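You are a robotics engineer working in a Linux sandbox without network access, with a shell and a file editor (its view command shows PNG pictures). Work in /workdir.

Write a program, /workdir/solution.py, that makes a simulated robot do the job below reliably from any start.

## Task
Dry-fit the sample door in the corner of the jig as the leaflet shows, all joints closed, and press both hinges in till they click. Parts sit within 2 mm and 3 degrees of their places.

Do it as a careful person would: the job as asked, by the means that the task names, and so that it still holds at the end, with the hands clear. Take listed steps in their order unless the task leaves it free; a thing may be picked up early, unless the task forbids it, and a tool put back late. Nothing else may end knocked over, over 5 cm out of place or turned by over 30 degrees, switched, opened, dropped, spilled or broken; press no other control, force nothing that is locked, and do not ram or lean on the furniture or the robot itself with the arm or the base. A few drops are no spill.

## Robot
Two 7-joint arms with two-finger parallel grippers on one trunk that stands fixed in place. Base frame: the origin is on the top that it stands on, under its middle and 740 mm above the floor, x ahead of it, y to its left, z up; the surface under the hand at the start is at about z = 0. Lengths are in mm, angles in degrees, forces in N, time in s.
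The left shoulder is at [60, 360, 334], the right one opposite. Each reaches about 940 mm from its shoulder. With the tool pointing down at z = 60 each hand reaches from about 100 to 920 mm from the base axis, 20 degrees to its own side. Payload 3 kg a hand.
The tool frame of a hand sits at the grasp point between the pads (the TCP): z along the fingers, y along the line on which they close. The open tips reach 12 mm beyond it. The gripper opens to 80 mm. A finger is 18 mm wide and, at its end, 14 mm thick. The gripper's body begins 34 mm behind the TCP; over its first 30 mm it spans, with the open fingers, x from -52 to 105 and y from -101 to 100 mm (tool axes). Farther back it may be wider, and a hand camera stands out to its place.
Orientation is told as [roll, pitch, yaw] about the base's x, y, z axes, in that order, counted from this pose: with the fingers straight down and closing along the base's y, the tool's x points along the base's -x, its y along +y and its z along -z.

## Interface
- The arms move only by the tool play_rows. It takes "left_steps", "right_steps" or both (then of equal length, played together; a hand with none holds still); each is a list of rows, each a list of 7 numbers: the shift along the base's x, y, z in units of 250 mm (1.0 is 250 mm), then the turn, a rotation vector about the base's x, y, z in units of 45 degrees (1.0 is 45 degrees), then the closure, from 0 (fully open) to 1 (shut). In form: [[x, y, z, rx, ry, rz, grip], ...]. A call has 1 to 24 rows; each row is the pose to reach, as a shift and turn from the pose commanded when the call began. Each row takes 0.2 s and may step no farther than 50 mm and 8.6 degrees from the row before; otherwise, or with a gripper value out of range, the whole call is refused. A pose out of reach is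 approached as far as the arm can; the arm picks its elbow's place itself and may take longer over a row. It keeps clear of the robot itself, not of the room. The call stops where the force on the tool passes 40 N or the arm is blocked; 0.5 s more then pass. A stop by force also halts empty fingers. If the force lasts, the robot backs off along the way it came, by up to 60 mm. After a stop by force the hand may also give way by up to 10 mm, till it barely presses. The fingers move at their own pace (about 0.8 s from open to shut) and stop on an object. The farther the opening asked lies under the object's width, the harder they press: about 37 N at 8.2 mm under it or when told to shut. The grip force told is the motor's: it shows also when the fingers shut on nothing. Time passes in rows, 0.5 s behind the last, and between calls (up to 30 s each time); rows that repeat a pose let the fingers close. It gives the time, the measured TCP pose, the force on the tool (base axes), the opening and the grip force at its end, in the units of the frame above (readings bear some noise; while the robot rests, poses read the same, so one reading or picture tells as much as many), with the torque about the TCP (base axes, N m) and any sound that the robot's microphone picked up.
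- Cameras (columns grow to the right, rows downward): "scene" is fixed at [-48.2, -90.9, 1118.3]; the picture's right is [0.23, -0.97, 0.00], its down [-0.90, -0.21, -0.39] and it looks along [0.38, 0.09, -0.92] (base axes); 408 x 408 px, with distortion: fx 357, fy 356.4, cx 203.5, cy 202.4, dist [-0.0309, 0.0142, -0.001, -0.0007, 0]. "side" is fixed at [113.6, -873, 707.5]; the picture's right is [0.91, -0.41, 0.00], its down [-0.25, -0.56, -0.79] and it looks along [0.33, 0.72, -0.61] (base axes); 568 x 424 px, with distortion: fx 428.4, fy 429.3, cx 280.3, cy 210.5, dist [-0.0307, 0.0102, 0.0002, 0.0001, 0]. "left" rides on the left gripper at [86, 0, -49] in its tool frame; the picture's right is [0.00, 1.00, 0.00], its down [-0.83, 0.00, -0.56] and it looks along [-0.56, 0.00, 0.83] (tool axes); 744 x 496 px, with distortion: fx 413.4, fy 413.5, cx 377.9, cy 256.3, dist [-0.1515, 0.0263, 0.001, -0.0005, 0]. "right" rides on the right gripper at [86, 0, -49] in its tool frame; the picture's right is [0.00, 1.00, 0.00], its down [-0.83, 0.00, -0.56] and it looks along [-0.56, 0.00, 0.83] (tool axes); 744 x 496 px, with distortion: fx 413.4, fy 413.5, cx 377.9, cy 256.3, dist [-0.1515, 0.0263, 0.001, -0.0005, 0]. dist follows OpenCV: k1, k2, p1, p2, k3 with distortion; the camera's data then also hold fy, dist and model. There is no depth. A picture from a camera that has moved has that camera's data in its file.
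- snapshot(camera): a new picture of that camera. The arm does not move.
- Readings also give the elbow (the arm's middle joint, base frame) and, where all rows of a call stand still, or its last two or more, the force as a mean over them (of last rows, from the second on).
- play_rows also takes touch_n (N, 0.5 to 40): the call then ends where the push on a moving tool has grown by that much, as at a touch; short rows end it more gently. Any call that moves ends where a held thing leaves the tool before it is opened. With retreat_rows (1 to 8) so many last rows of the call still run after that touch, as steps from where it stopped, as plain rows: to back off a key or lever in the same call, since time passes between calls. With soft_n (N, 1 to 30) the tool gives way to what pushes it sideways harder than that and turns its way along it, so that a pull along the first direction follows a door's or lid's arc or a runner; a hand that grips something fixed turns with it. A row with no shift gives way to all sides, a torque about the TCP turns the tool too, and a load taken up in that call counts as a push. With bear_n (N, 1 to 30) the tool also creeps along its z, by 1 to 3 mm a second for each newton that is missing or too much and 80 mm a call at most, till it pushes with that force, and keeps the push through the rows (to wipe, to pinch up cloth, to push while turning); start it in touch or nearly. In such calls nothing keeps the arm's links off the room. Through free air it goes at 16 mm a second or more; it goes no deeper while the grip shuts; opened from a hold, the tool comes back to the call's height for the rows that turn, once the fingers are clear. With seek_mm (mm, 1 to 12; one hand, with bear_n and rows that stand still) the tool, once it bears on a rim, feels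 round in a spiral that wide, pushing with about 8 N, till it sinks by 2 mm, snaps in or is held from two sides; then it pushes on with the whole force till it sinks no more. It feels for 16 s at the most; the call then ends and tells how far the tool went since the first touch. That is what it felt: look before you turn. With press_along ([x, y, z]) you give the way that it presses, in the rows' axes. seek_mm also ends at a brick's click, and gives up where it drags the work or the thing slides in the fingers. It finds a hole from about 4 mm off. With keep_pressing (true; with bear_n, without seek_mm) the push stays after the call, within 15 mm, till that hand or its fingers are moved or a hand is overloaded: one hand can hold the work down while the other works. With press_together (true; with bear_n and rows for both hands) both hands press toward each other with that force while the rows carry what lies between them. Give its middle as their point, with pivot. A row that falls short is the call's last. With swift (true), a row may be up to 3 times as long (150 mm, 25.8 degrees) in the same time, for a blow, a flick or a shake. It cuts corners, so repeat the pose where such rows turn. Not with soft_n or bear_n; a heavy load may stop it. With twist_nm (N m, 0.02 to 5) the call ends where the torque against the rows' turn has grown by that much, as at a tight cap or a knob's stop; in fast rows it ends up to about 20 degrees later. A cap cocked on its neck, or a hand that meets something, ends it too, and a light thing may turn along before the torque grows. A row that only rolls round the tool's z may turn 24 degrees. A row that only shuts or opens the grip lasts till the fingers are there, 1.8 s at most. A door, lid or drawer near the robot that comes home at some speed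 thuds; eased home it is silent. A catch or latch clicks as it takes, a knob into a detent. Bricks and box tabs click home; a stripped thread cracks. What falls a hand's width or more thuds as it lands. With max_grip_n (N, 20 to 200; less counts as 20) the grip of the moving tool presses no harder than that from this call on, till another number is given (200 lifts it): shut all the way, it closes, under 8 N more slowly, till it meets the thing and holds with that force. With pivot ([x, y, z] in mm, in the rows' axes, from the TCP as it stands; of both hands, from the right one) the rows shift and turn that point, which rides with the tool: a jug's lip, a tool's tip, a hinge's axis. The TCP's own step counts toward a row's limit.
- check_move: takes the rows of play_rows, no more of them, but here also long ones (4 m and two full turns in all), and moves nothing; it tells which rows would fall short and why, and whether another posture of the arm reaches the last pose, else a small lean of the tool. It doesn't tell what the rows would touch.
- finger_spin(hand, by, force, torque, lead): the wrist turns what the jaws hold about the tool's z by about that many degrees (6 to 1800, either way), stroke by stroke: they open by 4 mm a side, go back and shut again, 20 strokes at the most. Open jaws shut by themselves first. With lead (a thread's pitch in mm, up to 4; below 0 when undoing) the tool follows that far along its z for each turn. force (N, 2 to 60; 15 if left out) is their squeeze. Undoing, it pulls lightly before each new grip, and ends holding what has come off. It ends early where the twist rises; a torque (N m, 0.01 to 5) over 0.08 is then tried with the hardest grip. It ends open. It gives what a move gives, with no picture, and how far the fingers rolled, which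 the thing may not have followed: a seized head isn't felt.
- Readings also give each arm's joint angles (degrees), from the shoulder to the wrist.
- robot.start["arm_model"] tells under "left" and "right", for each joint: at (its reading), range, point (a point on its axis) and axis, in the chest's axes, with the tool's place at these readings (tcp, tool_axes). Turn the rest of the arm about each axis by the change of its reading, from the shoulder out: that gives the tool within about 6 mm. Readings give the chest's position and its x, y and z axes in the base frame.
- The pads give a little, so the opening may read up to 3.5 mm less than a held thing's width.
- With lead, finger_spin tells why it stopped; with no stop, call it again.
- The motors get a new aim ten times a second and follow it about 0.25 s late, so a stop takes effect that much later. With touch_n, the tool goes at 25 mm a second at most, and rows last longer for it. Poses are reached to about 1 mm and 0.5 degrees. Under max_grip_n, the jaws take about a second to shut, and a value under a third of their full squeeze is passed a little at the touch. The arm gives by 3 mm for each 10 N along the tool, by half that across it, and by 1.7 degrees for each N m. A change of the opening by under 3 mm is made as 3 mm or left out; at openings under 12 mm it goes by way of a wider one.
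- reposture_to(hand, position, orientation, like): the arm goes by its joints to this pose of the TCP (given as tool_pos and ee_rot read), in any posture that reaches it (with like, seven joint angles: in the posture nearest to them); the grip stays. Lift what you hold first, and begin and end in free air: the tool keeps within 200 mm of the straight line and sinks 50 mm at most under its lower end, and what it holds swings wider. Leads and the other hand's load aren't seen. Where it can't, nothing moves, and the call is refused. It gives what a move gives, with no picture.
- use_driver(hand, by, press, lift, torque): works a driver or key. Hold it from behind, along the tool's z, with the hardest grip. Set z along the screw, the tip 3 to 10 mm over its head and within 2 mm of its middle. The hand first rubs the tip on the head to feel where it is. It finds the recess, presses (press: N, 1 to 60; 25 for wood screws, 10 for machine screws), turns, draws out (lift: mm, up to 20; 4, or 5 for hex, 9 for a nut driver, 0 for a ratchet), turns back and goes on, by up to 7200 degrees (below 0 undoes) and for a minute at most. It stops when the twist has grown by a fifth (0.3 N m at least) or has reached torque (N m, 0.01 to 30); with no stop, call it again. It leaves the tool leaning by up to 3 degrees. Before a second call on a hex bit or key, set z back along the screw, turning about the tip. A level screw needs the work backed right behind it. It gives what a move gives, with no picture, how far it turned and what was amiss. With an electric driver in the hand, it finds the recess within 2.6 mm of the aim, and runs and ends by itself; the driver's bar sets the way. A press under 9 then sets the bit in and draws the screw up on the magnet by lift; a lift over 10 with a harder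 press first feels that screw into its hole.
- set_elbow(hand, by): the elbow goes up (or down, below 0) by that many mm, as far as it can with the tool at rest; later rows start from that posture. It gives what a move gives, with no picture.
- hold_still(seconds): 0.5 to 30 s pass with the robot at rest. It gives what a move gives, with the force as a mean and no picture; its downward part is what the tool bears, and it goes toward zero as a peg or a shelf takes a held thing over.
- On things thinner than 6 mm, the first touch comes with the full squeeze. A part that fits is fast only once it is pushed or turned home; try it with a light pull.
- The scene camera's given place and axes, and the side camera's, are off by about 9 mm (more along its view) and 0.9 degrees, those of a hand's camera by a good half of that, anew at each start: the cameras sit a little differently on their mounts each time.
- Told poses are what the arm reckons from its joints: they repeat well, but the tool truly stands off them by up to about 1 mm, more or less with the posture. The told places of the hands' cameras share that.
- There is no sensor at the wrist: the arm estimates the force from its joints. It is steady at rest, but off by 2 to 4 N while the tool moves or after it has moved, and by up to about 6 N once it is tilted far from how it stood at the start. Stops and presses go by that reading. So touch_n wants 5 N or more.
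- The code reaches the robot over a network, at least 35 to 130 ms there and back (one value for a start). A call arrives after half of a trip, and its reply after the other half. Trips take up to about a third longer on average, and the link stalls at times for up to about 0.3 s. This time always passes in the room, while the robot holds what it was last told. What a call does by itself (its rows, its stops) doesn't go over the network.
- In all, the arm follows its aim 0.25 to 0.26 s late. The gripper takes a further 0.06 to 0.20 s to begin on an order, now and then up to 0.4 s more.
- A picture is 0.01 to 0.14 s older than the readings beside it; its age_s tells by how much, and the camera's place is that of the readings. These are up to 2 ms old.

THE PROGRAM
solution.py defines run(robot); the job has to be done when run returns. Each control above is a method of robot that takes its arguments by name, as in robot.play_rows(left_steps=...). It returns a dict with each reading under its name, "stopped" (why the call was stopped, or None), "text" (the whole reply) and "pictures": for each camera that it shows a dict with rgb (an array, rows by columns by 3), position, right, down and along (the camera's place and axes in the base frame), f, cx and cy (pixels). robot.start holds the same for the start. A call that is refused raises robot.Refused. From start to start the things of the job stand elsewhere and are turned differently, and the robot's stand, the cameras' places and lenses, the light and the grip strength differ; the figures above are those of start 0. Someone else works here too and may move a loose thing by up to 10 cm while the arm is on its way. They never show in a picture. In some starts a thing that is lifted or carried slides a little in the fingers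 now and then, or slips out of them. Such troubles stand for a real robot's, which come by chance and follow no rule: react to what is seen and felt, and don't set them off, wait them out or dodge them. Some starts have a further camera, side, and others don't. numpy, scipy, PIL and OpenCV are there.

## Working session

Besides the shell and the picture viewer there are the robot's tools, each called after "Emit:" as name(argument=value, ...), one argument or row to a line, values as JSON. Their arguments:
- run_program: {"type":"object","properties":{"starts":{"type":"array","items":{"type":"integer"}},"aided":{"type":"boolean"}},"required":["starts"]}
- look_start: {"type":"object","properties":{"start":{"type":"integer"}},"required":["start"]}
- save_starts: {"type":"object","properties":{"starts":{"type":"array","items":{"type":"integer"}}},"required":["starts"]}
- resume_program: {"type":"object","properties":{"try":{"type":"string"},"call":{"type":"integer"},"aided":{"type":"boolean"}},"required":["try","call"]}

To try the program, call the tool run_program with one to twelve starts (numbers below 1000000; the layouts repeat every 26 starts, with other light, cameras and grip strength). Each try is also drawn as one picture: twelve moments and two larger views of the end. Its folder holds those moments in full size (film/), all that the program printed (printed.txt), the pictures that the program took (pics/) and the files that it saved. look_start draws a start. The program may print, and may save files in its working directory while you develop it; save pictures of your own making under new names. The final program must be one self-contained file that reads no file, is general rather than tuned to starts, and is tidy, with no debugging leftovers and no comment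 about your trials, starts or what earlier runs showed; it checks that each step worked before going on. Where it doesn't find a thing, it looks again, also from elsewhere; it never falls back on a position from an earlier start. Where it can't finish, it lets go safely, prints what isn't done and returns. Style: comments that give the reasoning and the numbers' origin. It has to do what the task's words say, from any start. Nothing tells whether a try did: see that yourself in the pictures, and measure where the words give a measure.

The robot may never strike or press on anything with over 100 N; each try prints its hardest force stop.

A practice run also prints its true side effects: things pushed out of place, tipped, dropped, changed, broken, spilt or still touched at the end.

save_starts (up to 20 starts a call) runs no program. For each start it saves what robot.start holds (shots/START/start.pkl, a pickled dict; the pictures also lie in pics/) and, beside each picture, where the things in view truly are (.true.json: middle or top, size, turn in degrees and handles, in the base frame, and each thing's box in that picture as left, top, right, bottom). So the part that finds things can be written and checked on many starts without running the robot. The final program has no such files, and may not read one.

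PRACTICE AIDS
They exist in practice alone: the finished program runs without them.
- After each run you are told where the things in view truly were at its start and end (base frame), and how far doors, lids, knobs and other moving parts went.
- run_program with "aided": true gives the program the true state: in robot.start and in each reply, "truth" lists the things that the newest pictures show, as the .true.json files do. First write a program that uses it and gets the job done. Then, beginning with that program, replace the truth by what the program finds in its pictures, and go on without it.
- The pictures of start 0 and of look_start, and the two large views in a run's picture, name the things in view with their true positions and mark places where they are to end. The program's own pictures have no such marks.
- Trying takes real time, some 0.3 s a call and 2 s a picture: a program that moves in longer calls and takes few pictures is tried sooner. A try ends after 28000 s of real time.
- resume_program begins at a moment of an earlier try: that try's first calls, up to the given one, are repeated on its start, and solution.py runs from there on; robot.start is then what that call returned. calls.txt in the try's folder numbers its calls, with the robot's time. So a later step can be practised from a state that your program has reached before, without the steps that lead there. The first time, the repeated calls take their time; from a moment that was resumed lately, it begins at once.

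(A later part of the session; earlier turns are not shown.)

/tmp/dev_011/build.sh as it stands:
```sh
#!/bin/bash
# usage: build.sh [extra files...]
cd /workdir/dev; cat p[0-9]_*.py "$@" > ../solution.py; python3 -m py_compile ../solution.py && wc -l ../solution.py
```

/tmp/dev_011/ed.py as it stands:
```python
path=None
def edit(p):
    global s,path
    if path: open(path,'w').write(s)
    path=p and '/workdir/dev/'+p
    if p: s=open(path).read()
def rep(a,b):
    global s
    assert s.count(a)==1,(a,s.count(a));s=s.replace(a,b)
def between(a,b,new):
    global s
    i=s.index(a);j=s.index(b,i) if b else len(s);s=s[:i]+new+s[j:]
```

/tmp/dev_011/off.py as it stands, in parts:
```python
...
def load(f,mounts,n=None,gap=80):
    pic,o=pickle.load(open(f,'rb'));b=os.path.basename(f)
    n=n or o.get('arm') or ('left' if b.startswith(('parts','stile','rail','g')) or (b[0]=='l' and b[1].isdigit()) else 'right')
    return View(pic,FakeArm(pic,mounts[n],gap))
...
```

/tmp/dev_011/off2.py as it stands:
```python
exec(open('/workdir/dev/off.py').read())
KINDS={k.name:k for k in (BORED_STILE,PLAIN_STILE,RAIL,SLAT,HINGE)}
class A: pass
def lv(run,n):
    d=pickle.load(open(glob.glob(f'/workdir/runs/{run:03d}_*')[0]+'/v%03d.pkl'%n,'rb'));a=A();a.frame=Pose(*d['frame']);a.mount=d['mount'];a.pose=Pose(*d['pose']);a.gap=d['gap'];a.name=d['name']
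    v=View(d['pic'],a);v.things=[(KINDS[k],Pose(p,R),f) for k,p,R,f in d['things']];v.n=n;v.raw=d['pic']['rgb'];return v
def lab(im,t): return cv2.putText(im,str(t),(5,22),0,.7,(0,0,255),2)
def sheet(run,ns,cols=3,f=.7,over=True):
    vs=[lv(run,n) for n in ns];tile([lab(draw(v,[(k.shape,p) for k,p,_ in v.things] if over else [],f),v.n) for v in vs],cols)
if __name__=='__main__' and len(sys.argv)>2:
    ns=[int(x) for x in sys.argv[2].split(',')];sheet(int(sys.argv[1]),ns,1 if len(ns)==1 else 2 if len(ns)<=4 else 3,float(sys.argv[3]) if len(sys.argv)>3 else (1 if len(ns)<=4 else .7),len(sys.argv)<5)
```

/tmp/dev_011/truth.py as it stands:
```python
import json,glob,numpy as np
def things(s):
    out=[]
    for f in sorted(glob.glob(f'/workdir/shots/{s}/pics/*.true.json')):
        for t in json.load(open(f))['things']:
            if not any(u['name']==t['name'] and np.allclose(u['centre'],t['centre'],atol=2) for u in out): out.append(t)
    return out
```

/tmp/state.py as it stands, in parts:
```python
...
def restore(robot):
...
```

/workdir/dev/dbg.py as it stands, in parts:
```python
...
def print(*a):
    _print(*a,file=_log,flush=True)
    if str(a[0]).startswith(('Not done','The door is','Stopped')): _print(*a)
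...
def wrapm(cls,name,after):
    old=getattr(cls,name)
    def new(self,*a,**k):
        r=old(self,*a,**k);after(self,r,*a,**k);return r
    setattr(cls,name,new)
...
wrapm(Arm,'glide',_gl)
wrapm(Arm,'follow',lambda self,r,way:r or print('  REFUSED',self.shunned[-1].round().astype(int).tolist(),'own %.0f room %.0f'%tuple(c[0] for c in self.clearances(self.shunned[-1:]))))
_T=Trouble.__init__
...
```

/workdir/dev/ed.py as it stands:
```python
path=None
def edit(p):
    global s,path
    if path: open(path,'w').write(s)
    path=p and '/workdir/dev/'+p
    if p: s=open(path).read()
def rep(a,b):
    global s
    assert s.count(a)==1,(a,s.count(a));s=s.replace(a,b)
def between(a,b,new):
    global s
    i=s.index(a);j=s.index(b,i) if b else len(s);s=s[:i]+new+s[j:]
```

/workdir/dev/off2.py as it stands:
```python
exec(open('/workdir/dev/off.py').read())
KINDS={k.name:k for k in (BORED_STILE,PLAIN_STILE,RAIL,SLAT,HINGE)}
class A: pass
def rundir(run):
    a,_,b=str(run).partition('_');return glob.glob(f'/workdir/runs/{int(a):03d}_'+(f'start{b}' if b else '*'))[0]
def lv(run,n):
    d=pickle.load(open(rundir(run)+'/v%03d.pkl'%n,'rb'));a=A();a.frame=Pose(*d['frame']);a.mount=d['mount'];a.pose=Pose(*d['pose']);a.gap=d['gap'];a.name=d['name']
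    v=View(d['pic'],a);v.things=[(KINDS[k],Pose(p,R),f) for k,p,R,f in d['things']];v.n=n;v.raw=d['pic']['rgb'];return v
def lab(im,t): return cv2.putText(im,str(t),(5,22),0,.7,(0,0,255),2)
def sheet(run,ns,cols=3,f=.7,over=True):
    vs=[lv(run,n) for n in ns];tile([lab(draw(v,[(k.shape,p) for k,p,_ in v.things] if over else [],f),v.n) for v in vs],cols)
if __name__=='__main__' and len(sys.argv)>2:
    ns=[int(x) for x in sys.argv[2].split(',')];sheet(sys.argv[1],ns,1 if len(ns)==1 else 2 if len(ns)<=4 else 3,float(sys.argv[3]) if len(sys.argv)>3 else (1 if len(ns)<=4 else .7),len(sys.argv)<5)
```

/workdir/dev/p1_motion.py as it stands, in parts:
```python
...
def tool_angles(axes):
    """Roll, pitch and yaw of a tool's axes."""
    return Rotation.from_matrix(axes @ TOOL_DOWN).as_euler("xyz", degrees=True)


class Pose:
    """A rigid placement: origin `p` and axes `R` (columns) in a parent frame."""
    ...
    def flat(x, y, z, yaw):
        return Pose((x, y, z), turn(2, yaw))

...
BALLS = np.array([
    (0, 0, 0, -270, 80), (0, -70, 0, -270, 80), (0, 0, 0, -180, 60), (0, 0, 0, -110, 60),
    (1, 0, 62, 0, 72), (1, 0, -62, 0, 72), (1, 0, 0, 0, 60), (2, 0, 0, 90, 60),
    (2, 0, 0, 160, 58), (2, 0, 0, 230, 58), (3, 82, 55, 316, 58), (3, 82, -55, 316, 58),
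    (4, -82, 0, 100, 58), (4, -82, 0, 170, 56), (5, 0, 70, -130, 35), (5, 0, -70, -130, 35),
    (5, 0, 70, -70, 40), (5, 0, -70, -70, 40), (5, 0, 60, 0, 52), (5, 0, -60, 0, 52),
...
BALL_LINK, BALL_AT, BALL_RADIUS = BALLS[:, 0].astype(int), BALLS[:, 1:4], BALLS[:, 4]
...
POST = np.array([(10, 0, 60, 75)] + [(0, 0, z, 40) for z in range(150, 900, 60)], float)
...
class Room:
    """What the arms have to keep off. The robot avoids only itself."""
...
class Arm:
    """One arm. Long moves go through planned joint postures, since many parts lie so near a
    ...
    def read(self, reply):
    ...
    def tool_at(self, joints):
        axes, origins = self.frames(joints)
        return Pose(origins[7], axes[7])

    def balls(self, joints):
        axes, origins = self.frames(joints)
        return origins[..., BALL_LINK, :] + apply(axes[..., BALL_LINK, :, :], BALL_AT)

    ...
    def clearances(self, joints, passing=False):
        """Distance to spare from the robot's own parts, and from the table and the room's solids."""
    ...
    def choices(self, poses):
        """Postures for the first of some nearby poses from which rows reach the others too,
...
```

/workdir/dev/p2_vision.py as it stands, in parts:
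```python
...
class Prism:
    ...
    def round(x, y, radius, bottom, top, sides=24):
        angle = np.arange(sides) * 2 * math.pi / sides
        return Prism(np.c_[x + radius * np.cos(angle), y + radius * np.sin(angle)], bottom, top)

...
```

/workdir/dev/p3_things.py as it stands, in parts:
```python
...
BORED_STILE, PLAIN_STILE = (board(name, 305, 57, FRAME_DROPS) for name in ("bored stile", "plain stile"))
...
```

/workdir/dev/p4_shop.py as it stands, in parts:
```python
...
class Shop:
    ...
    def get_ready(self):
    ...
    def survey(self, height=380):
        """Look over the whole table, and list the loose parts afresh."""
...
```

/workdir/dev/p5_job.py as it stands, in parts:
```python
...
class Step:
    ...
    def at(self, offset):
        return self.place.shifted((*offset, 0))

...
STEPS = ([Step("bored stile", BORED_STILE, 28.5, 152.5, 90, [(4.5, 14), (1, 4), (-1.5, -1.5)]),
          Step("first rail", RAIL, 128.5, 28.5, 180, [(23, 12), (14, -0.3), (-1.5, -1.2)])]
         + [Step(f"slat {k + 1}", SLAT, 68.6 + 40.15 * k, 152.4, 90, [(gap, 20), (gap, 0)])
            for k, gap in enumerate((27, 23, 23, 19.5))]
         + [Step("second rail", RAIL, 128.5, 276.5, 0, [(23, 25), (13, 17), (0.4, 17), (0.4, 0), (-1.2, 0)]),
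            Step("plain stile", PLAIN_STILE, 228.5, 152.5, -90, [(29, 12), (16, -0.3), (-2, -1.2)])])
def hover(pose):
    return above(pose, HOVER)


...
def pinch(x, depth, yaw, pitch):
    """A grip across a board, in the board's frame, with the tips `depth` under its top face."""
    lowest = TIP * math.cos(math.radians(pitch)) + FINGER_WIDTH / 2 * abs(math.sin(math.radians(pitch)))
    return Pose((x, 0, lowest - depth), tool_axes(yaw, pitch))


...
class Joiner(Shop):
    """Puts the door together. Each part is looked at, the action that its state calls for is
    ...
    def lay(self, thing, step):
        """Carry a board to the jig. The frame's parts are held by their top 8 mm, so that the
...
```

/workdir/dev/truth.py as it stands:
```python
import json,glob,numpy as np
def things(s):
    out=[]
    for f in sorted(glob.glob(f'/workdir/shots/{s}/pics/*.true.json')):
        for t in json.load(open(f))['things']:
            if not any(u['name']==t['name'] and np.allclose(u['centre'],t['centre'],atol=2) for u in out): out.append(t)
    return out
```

View /tmp/l.png

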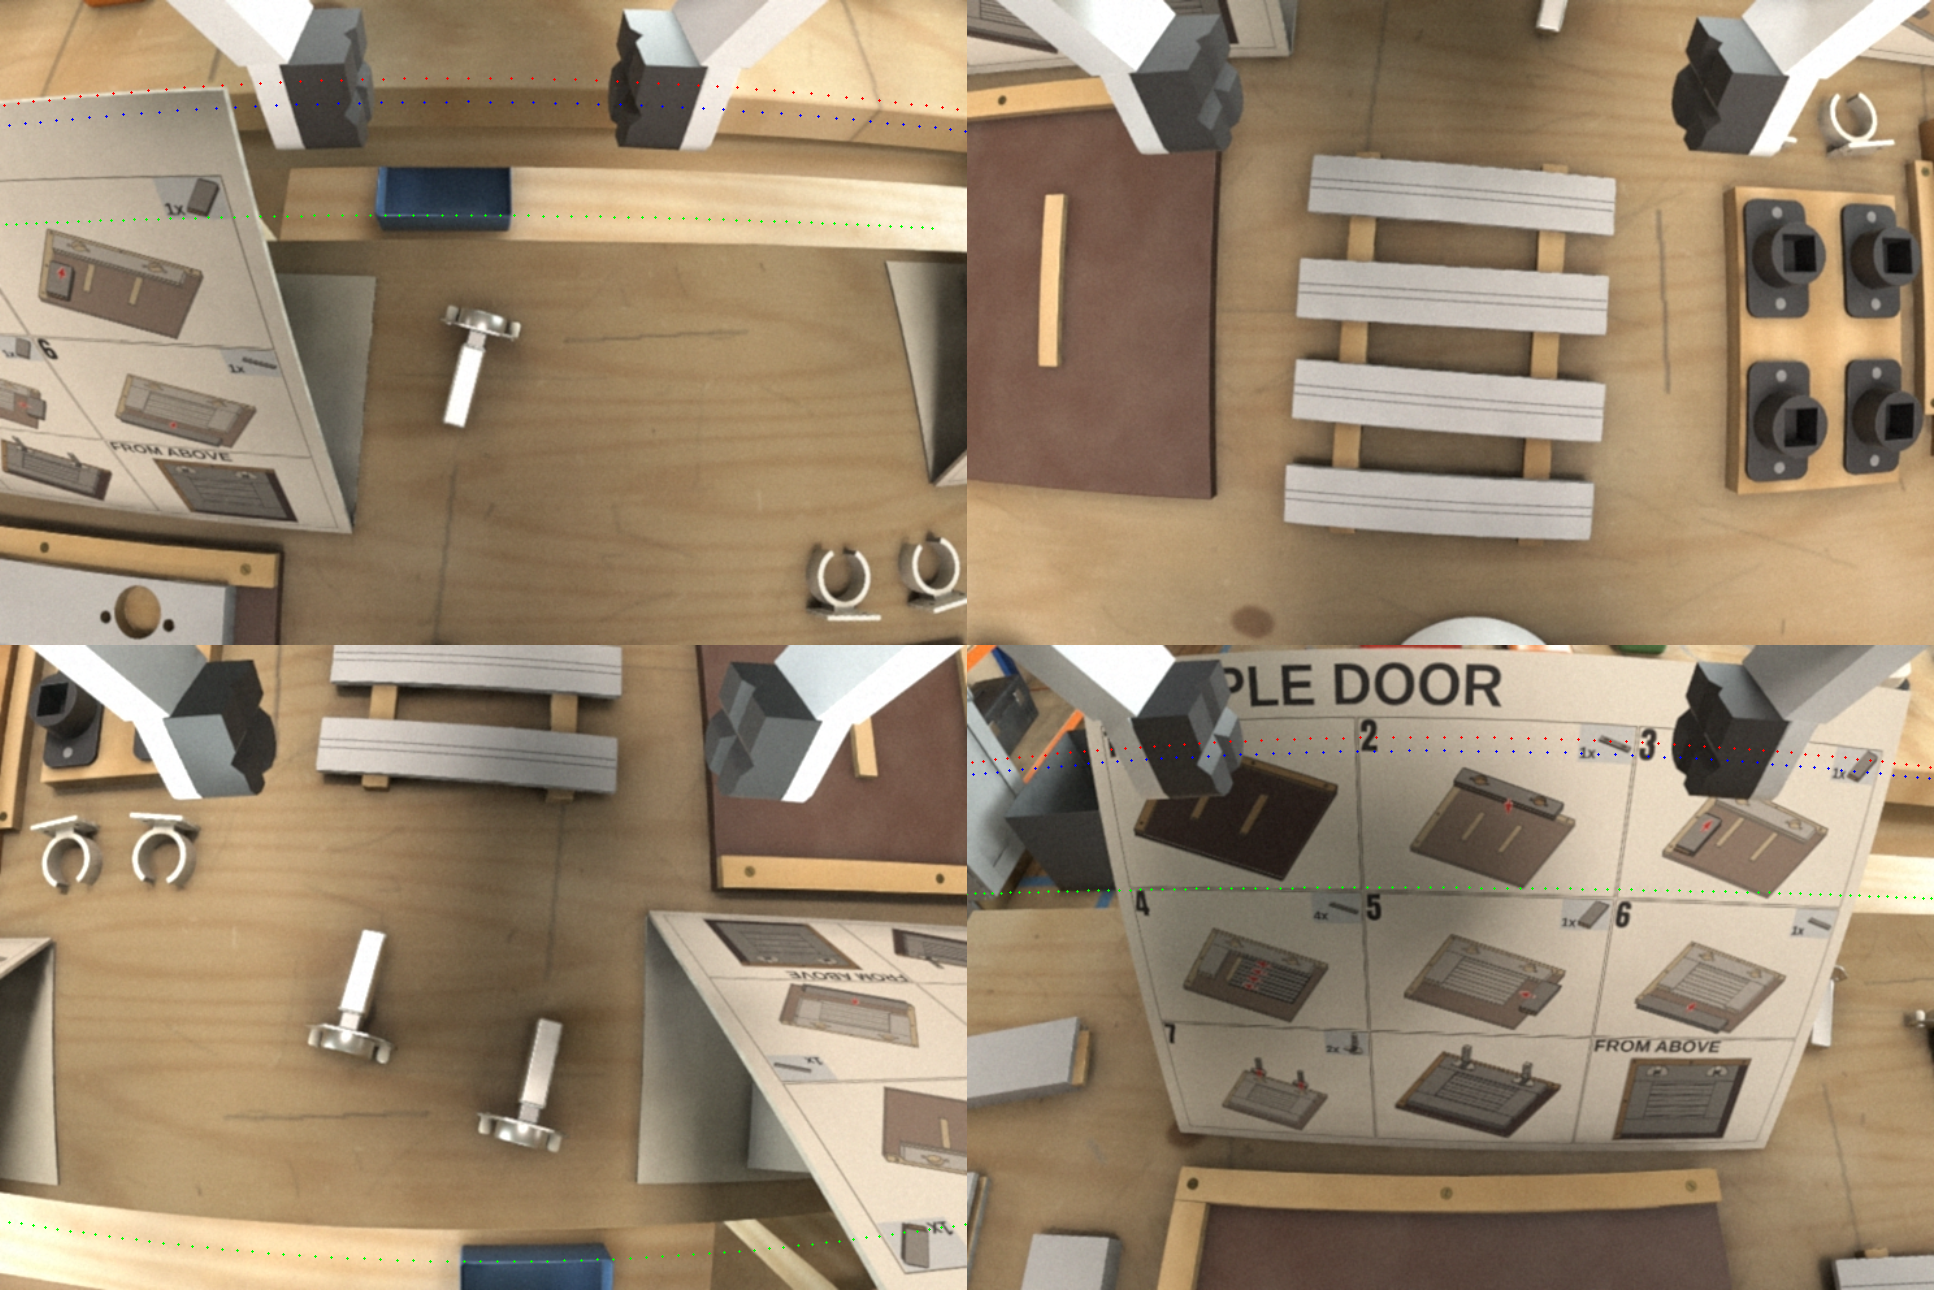

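```bash
cd /workdir; cat > /tmp/e7.py <<'EOF'
exec(open('/workdir/dev/ed.py').read())
edit('dbg.py')
between("wrapm(Arm,'follow'","def _mv","")if False else None
i=s.index("wrapm(Arm,'follow'");j=s.index('\n',i)
s=s[:i]+'''_rp=Arm.reposture
def _rp2(self,q):
    try: _rp(self,q)
    except self.robot.Refused as e:
        print('  REFUSED',self.name[0],self.joints.round().astype(int).tolist(),q.round().astype(int).tolist(),'own %.0f room %.0f'%tuple(c[0] for c in self.clearances(q[None])),str(e)[:260]);raise
    if np.abs(self.joints-q).max()>15: print('  OTHER POSTURE',self.name[0],q.round().astype(int).tolist(),self.joints.round().astype(int).tolist())
Arm.reposture=_rp2'''+s[j:]
edit(None)
EOF
python3 /tmp/e7.py; cat > /tmp/m3.py <<'EOF'
def run(robot):
    j=restore(robot);t=[t for t in j.loose if t.kind is PLAIN_STILE][0];t.pose=Pose.flat(76.5,-166.7,19,180);t.groove_known=True;j.target=t
    try: j.lay(t,STEPS[7])
    except Trouble: pass
EOF
dev/build.sh dbg.py /tmp/state.py /tmp/m3.py
```

```text
1930 ../solution.py
```

Emit:
resume_program(
  try="020_start66",
  call=422,
)

```text
start 66: the program ran to its end; ended at 648 s after 28 calls; force stops 0; side effects: none; picture: runs/021_start66/film.png
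truly, at the start (base frame, mm): bored stile middle [375.0, 348.0, 10.0], turned 1.0 degrees; door rail middle [172.0, 493.0, 10.0], turned 135.0 degrees; door rail middle [603.0, 524.0, 10.0], turned -2.0 degrees; plain stile middle [425.0, 426.0, 10.0], turned 0.0 degrees; beaded slat middle [213.0, -218.0, 15.0], turned -104.0 degrees; beaded slat middle [280.0, -237.0, 15.0], turned -105.0 degrees; beaded slat middle [348.0, -253.0, 15.0], turned -104.0 degrees; beaded slat middle [415.0, -273.0, 15.0], turned -105.0 degrees; cup hinge middle [606.0, -175.0, 9.0], turned 87.0 degrees; cup hinge middle [545.0, -278.0, 9.0], turned 83.0 degrees; leaflet middle [650.0, 102.0, 133.0], turned -89.0 degrees; moisture meter power button middle [895.0, 30.0, 191.0], slid to -0.0 (shut 0.0, open 3.0); battery pack middle [930.0, -280.0, 297.0], turned -130.0 degrees; palm sander switch middle [898.0, -318.0, 223.0], turned to -0.0 degrees (shut 0.0, open 50.0); moisture meter middle [926.0, 30.0, 174.0], turned 0.0 degrees; palm sander middle [957.0, -247.0, 221.0], turned -130.0 degrees
truly, at the end (base frame, mm): bored stile middle [472.0, 107.0, 22.0], turned -90.0 degrees; door rail middle [372.0, -17.0, 22.0], turned 180.0 degrees; door rail middle [372.0, 231.0, 22.0], turned 0.0 degrees; plain stile middle [243.0, 95.0, 22.0], turned 90.0 degrees; beaded slat middle [313.0, 106.0, 21.0], turned 90.0 degrees; beaded slat middle [353.0, 107.0, 21.0], turned -90.0 degrees; beaded slat middle [393.0, 107.0, 21.0], turned -90.0 degrees; beaded slat middle [433.0, 107.0, 21.0], turned -90.0 degrees; cup hinge middle [606.0, -175.0, 9.0], turned 87.0 degrees; cup hinge middle [545.0, -278.0, 9.0], turned 83.0 degrees; slat rest middle [314.0, -245.0, 6.0], turned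 -105.0 degrees; leg mount middle [387.0, -552.0, 28.0], turned 0.0 degrees; leg mount middle [273.0, -552.0, 28.0], turned 0.0 degrees; leg mount middle [387.0, -472.0, 28.0], turned 0.0 degrees; leg mount middle [273.0, -472.0, 28.0], turned 0.0 degrees; leaflet middle [650.0, 102.0, 133.0], turned -89.0 degrees
truly, parts that move: moisture meter power button slides from 0 (shut) to 3 (open) mm: -0 at the start, -0 to -0 on the way, -0 at the end; palm sander switch turns from 0 (shut) to 50 (open) degrees: -0 at the start, -0 to -0 on the way, -0 at the end; line laser switch turns from 0 (shut) to 50 (open) degrees: -0 at the start, -0 to -0 on the way, -0 at the end; sander pad turns from 0 (shut) to 360 (open) degrees: -0 at the start, -0 to -0 on the way, -0 at the end
```

```bash
cd /workdir; cat runs/021_start66/log.txt | cut -c1-420
```

```text
 > lay
  glide cost 14.7
  REFUSED l [-38, 8, 77, 154, 91, 4, 13] [-33, 35, 79, 146, 128, -31, -17] own 82 room 138 it found no way there; nothing moved
  REFUSED l [27, 9, 23, 147, -70, -10, -54] [36, 10, 9, 147, -108, -14, -67] own 97 room 142 it found no way there; nothing moved
```

```bash
cd /workdir; cat > /tmp/q.py <<'EOF'
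exec(open('/tmp/a.py').read())
st=pickle.load(open('/workdir/shots/14/start.pkl','rb'));print(st['arm_model']['left']['range'])
class R: start=st
a=Arm(R,'left',Room());b=Arm(R,'right',Room());a.other=b;b.other=a
def jac(q):
    p=a.tool_at(q);J=[]
    for k in range(7):
        d=q.copy();d[k]+=.01;t=a.tool_at(d);J.append(np.r_[(t.p-p.p)/300,Rotation.from_matrix(t.R@p.R.T).as_rotvec()]/np.radians(.01))
    return np.linalg.svd(np.array(J))[1][5]
for s,e in (([-38, 8, 77, 154, 91, 4, 13],[-33, 35, 79, 146, 128, -31, -17]),([27, 9, 23, 147, -70, -10, -54],[36, 10, 9, 147, -108, -14, -67])):
    for k in np.linspace(0,1,5):
        q=np.array(s)*(1-k)+np.array(e)*k;p=a.tool_at(q);print(q.round(),p.p.round(),tool_angles(p.R).round(),'sv %.3f'%jac(q))
for q in ([30, 7, 22, 145, -89, -8, -60],[26, 8, 19, 147, -85, -8, -63],[11, 4, 11, 158, -92, -6, -52],[77, -4, -78, 149, -101, 3, -27],[51, 24, -21, 126, -68, -10, 46],[52, 23, -16, 132, -67, -1, 40],[55, 22, -6, 131, -48, 8, 50],[71, -7, -76, 150, -104, 6, -79],[37, 34, 38, 122, -108, 22, -77],[2, 82, 78, 128, -126, 65, -101],[62, 23, -11, 143, -38, 8, -91],[-85, 20, 83, 160, 152, -25, 87]):
    q=np.array(q,float);p=a.tool_at(q);print(q,p.p.round(),tool_angles(p.R).round(),'sv %.3f'%jac(q))
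EOF
python3 /tmp/q.py; sed -n '54,66p' runs/020_start70/log.txt | cut -c1-200
```

```text
[[-164.0, 164.0], [-99.0, 99.0], [-164.0, 164.0], [6.0, 174.0], [-164.0, 164.0], [-33.0, 179.0], [-209.0, 119.0]]
[-38.   8.  77. 154.  91.   4.  13.] [409. 138. 128.] [-21.  17.  63.] sv 0.096
[-37.  15.  78. 152. 100.  -5.   6.] [400. 139. 122.] [-20.  16.  67.] sv 0.053
[-36.  22.  78. 150. 110. -14.  -2.] [381. 143. 115.] [-16.  15.  70.] sv 0.117
[-34.  28.  78. 148. 119. -22. -10.] [350. 147. 110.] [-9. 13. 73.] sv 0.214
[-33.  35.  79. 146. 128. -31. -17.] [311. 150. 110.] [-0. 12. 75.] sv 0.324
[ 27.   9.  23. 147. -70. -10. -54.] [274. -87. 174.] [  30.    5. -174.] sv 0.021
[ 29.   9.  20. 147. -80. -11. -57.] [265. -73. 164.] [ 28.  10. 176.] sv 0.012
[ 32.  10.  16. 147. -89. -12. -60.] [257. -56. 154.] [ 25.  13. 164.] sv 0.007
[ 34.  10.  12. 147. -98. -13. -64.] [250. -36. 143.] [ 21.  16. 152.] sv 0.017
[  36.   10.    9.  147. -108.  -14.  -67.] [245. -13. 132.] [ 16.  17. 140.] sv 0.032
[ 30.   7.  22. 145. -89.  -8. -60.] [252. -84. 178.] [ 24.  19. 162.] sv 0.022
[ 26.   8.  19. 147. -85.  -8. -63.] [295. -48. 161.] [ 23.  16. 169.] sv 0.021
[ 11.   4.  11. 158. -92.  -6. -52.] [351. 122. 117.] [  16.   10. -165.] sv 0.029
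[  77.   -4.  -78.  149. -101.    3.  -27.] [511. 282. 187.] [  27.   18. -121.] sv 0.064
[ 51.  24. -21. 126. -68. -10.  46.] [529. -34. 158.] [ 15. -32. -63.] sv 0.060
[ 52.  23. -16. 132. -67.  -1.  40.] [469. -26. 108.] [ 18. -20. -69.] sv 0.100
[ 55.  22.  -6. 131. -48.   8.  50.] [ 408. -101.  115.] [  7. -22. -48.] sv 0.176
[  71.   -7.  -76.  150. -104.    6.  -79.] [510. 316. 186.] [   0.   33. -174.] sv 0.085
[  37.   34.   38.  122. -108.   22.  -77.] [ 181. -230.  104.] [ -1.  35. 117.] sv 0.247
[   2.   82.   78.  128. -126.   65. -101.] [ 184. -228.  104.] [  0.  35. 118.] sv 0.514
[ 62.  23. -11. 143. -38.   8. -91.] [340. -20.  42.] [  1.  12. 180.] sv 0.197
[-85.  20.  83. 160. 152. -25.  87.] [254. 368. 103.] [  -0.  -10. -118.] sv 0.175
t519 slat 4 offset [0.03, 1.31, 0.0] yaw 0.32  t0.0
t520 REVIEW (-0.4 0.5 0.1) (-0.3 0.3 0.1) (-0.0 0.4 0.2) (0.0 -0.3 0.1) (-0.0 0.4 0.2) (-0.0 1.3 0.3)
 groove rail [ 228.9 -300.7   19. ] y-176.1 t0.0 True
t530 second rail offset [100.41, -577.25, -12.0] yaw -176.12  t0.0
 > lay
  glide cost 22.4
  REFUSED [77, -4, -78, 149, -101, 3, -27] own 53 room 102
  REFUSED [51, 24, -21, 126, -68, -10, 46] own 132 room 54
  REFUSED [52, 23, -16, 132, -67, -1, 40] own 119 room 86
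  REFUSED [55, 22, -6, 131, -48, 8, 50] own 98 room 109
t577 second rail offset [23.29, 25.73, 0.0] yaw -0.14  t0.0
 > slide [0. 0.] False
t596 second rail offset [-0.09, 0.66, 0.0] yaw -0.29  t0.0
```

```bash
cd /workdir; cat > /tmp/q.py <<'EOF'
exec(open('/workdir/dev/drylib.py').read())
r=R();j=Joiner(r);r.arms={a.name:a for a in j.arms};j.get_ready();j.survey()
t=[t for t in j.loose if t.kind is PLAIN_STILE][0];step=STEPS[7]
def pair(arm,q):
    b=arm.balls(q);near,far,mov=BALL_LINK<=2,BALL_LINK>=5,BALL_LINK>=2
    d=np.linalg.norm(b[near,None]-b[None,far],axis=-1)-BALL_RADIUS[near,None]-BALL_RADIUS[far]
    i,k=np.unravel_index(d.argmin(),d.shape)
    e=np.linalg.norm(b[mov,None]-POST[:,:3],axis=-1)-BALL_RADIUS[mov,None]-POST[:,3]
    return round(d.min()),BALLS[near][i].astype(int).tolist(),BALLS[far][k].astype(int).tolist(),'post',round(e.min())
a=j.arms[0]
for flip in (0,180):
  t.pose=t.pose*Pose.flat(0,0,0,flip);print('stile',a.frame(t.pose.p),t.pose.yaw)
  for yaw in (0,180):
    for pitch in (0,12,-10):
        g=pinch(0,8,yaw,pitch);out=[]
        for p in (t.pose*g,step.at(step.way[0])*g):
            c,q=a.choices([hover(p),p]);reg=np.abs(q[:,4])<70
            out.append('%.1f %s'%(c[reg][0],q[reg][0].round().astype(int).tolist()) if reg.any() else 'none')
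            out.append('flip %.1f'%c[~reg][0] if (~reg).any() else '')
        print(yaw,pitch,*out,pair(a,q[0]) if len(q) else '')
EOF
python3 /tmp/q.py 14
```

```text
stile [425. 426.  19.] -180.0
0 0 1.0 [-29, 2, 19, 161, -2, 17, -9] flip 3.0 none flip 10.1 (172, [1, 0, -62, 0, 72], [7, 0, 0, -235, 48], 'post', 105)
0 12 0.4 [-27, 4, 17, 153, -6, 34, -5] flip 2.5 none flip 3.0 (164, [1, 0, 62, 0, 72], [5, 0, -70, -130, 35], 'post', 120)
0 -10 3.6 [-1, 2, -5, 166, 24, 3, -29] flip 3.7 6.9 [-50, 25, 98, 161, -49, 42, -177] flip 7.5 (49, [1, 0, -62, 0, 72], [5, 0, -70, -70, 40], 'post', 109)
180 0 1.7 [-29, 2, 19, 161, -2, 17, -189] flip 3.3 none flip 10.2 (169, [0, 0, 0, -270, 80], [7, 86, 0, -52, 24], 'post', 105)
180 12 6.3 [-58, 3, 49, 168, 12, -1, -201] flip 2.9 4.3 [-11, -17, 76, 163, 20, 34, -45] flip 4.3 (51, [1, 0, -62, 0, 72], [5, 0, -70, -70, 40], 'post', 108)
180 -10 1.2 [13, 4, -22, 155, -1, 32, -189] flip 2.7 none flip 3.7 (160, [0, 0, 0, -270, 80], [7, 86, 0, -52, 24], 'post', 119)
stile [425. 426.  19.] 0.0
0 0 1.7 [-29, 2, 19, 161, -2, 17, -189] flip 3.3 none flip 10.1 (172, [1, 0, -62, 0, 72], [7, 0, 0, -235, 48], 'post', 105)
0 12 6.3 [-58, 3, 49, 168, 12, -1, -201] flip 2.9 none flip 3.0 (164, [1, 0, 62, 0, 72], [5, 0, -70, -130, 35], 'post', 120)
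0 -10 1.2 [13, 4, -22, 155, -1, 32, -189] flip 2.7 6.9 [-50, 25, 98, 161, -49, 42, -177] flip 7.5 (49, [1, 0, -62, 0, 72], [5, 0, -70, -70, 40], 'post', 109)
180 0 1.0 [-29, 2, 19, 161, -2, 17, -9] flip 3.0 none flip 10.2 (169, [0, 0, 0, -270, 80], [7, 86, 0, -52, 24], 'post', 105)
180 12 0.4 [-27, 4, 17, 153, -6, 34, -5] flip 2.5 4.3 [-11, -17, 76, 163, 20, 34, -45] flip 4.3 (51, [1, 0, -62, 0, 72], [5, 0, -70, -70, 40], 'post', 108)
180 -10 3.6 [-1, 2, -5, 166, 24, 3, -29] flip 3.7 none flip 3.7 (160, [0, 0, 0, -270, 80], [7, 86, 0, -52, 24], 'post', 119)
```

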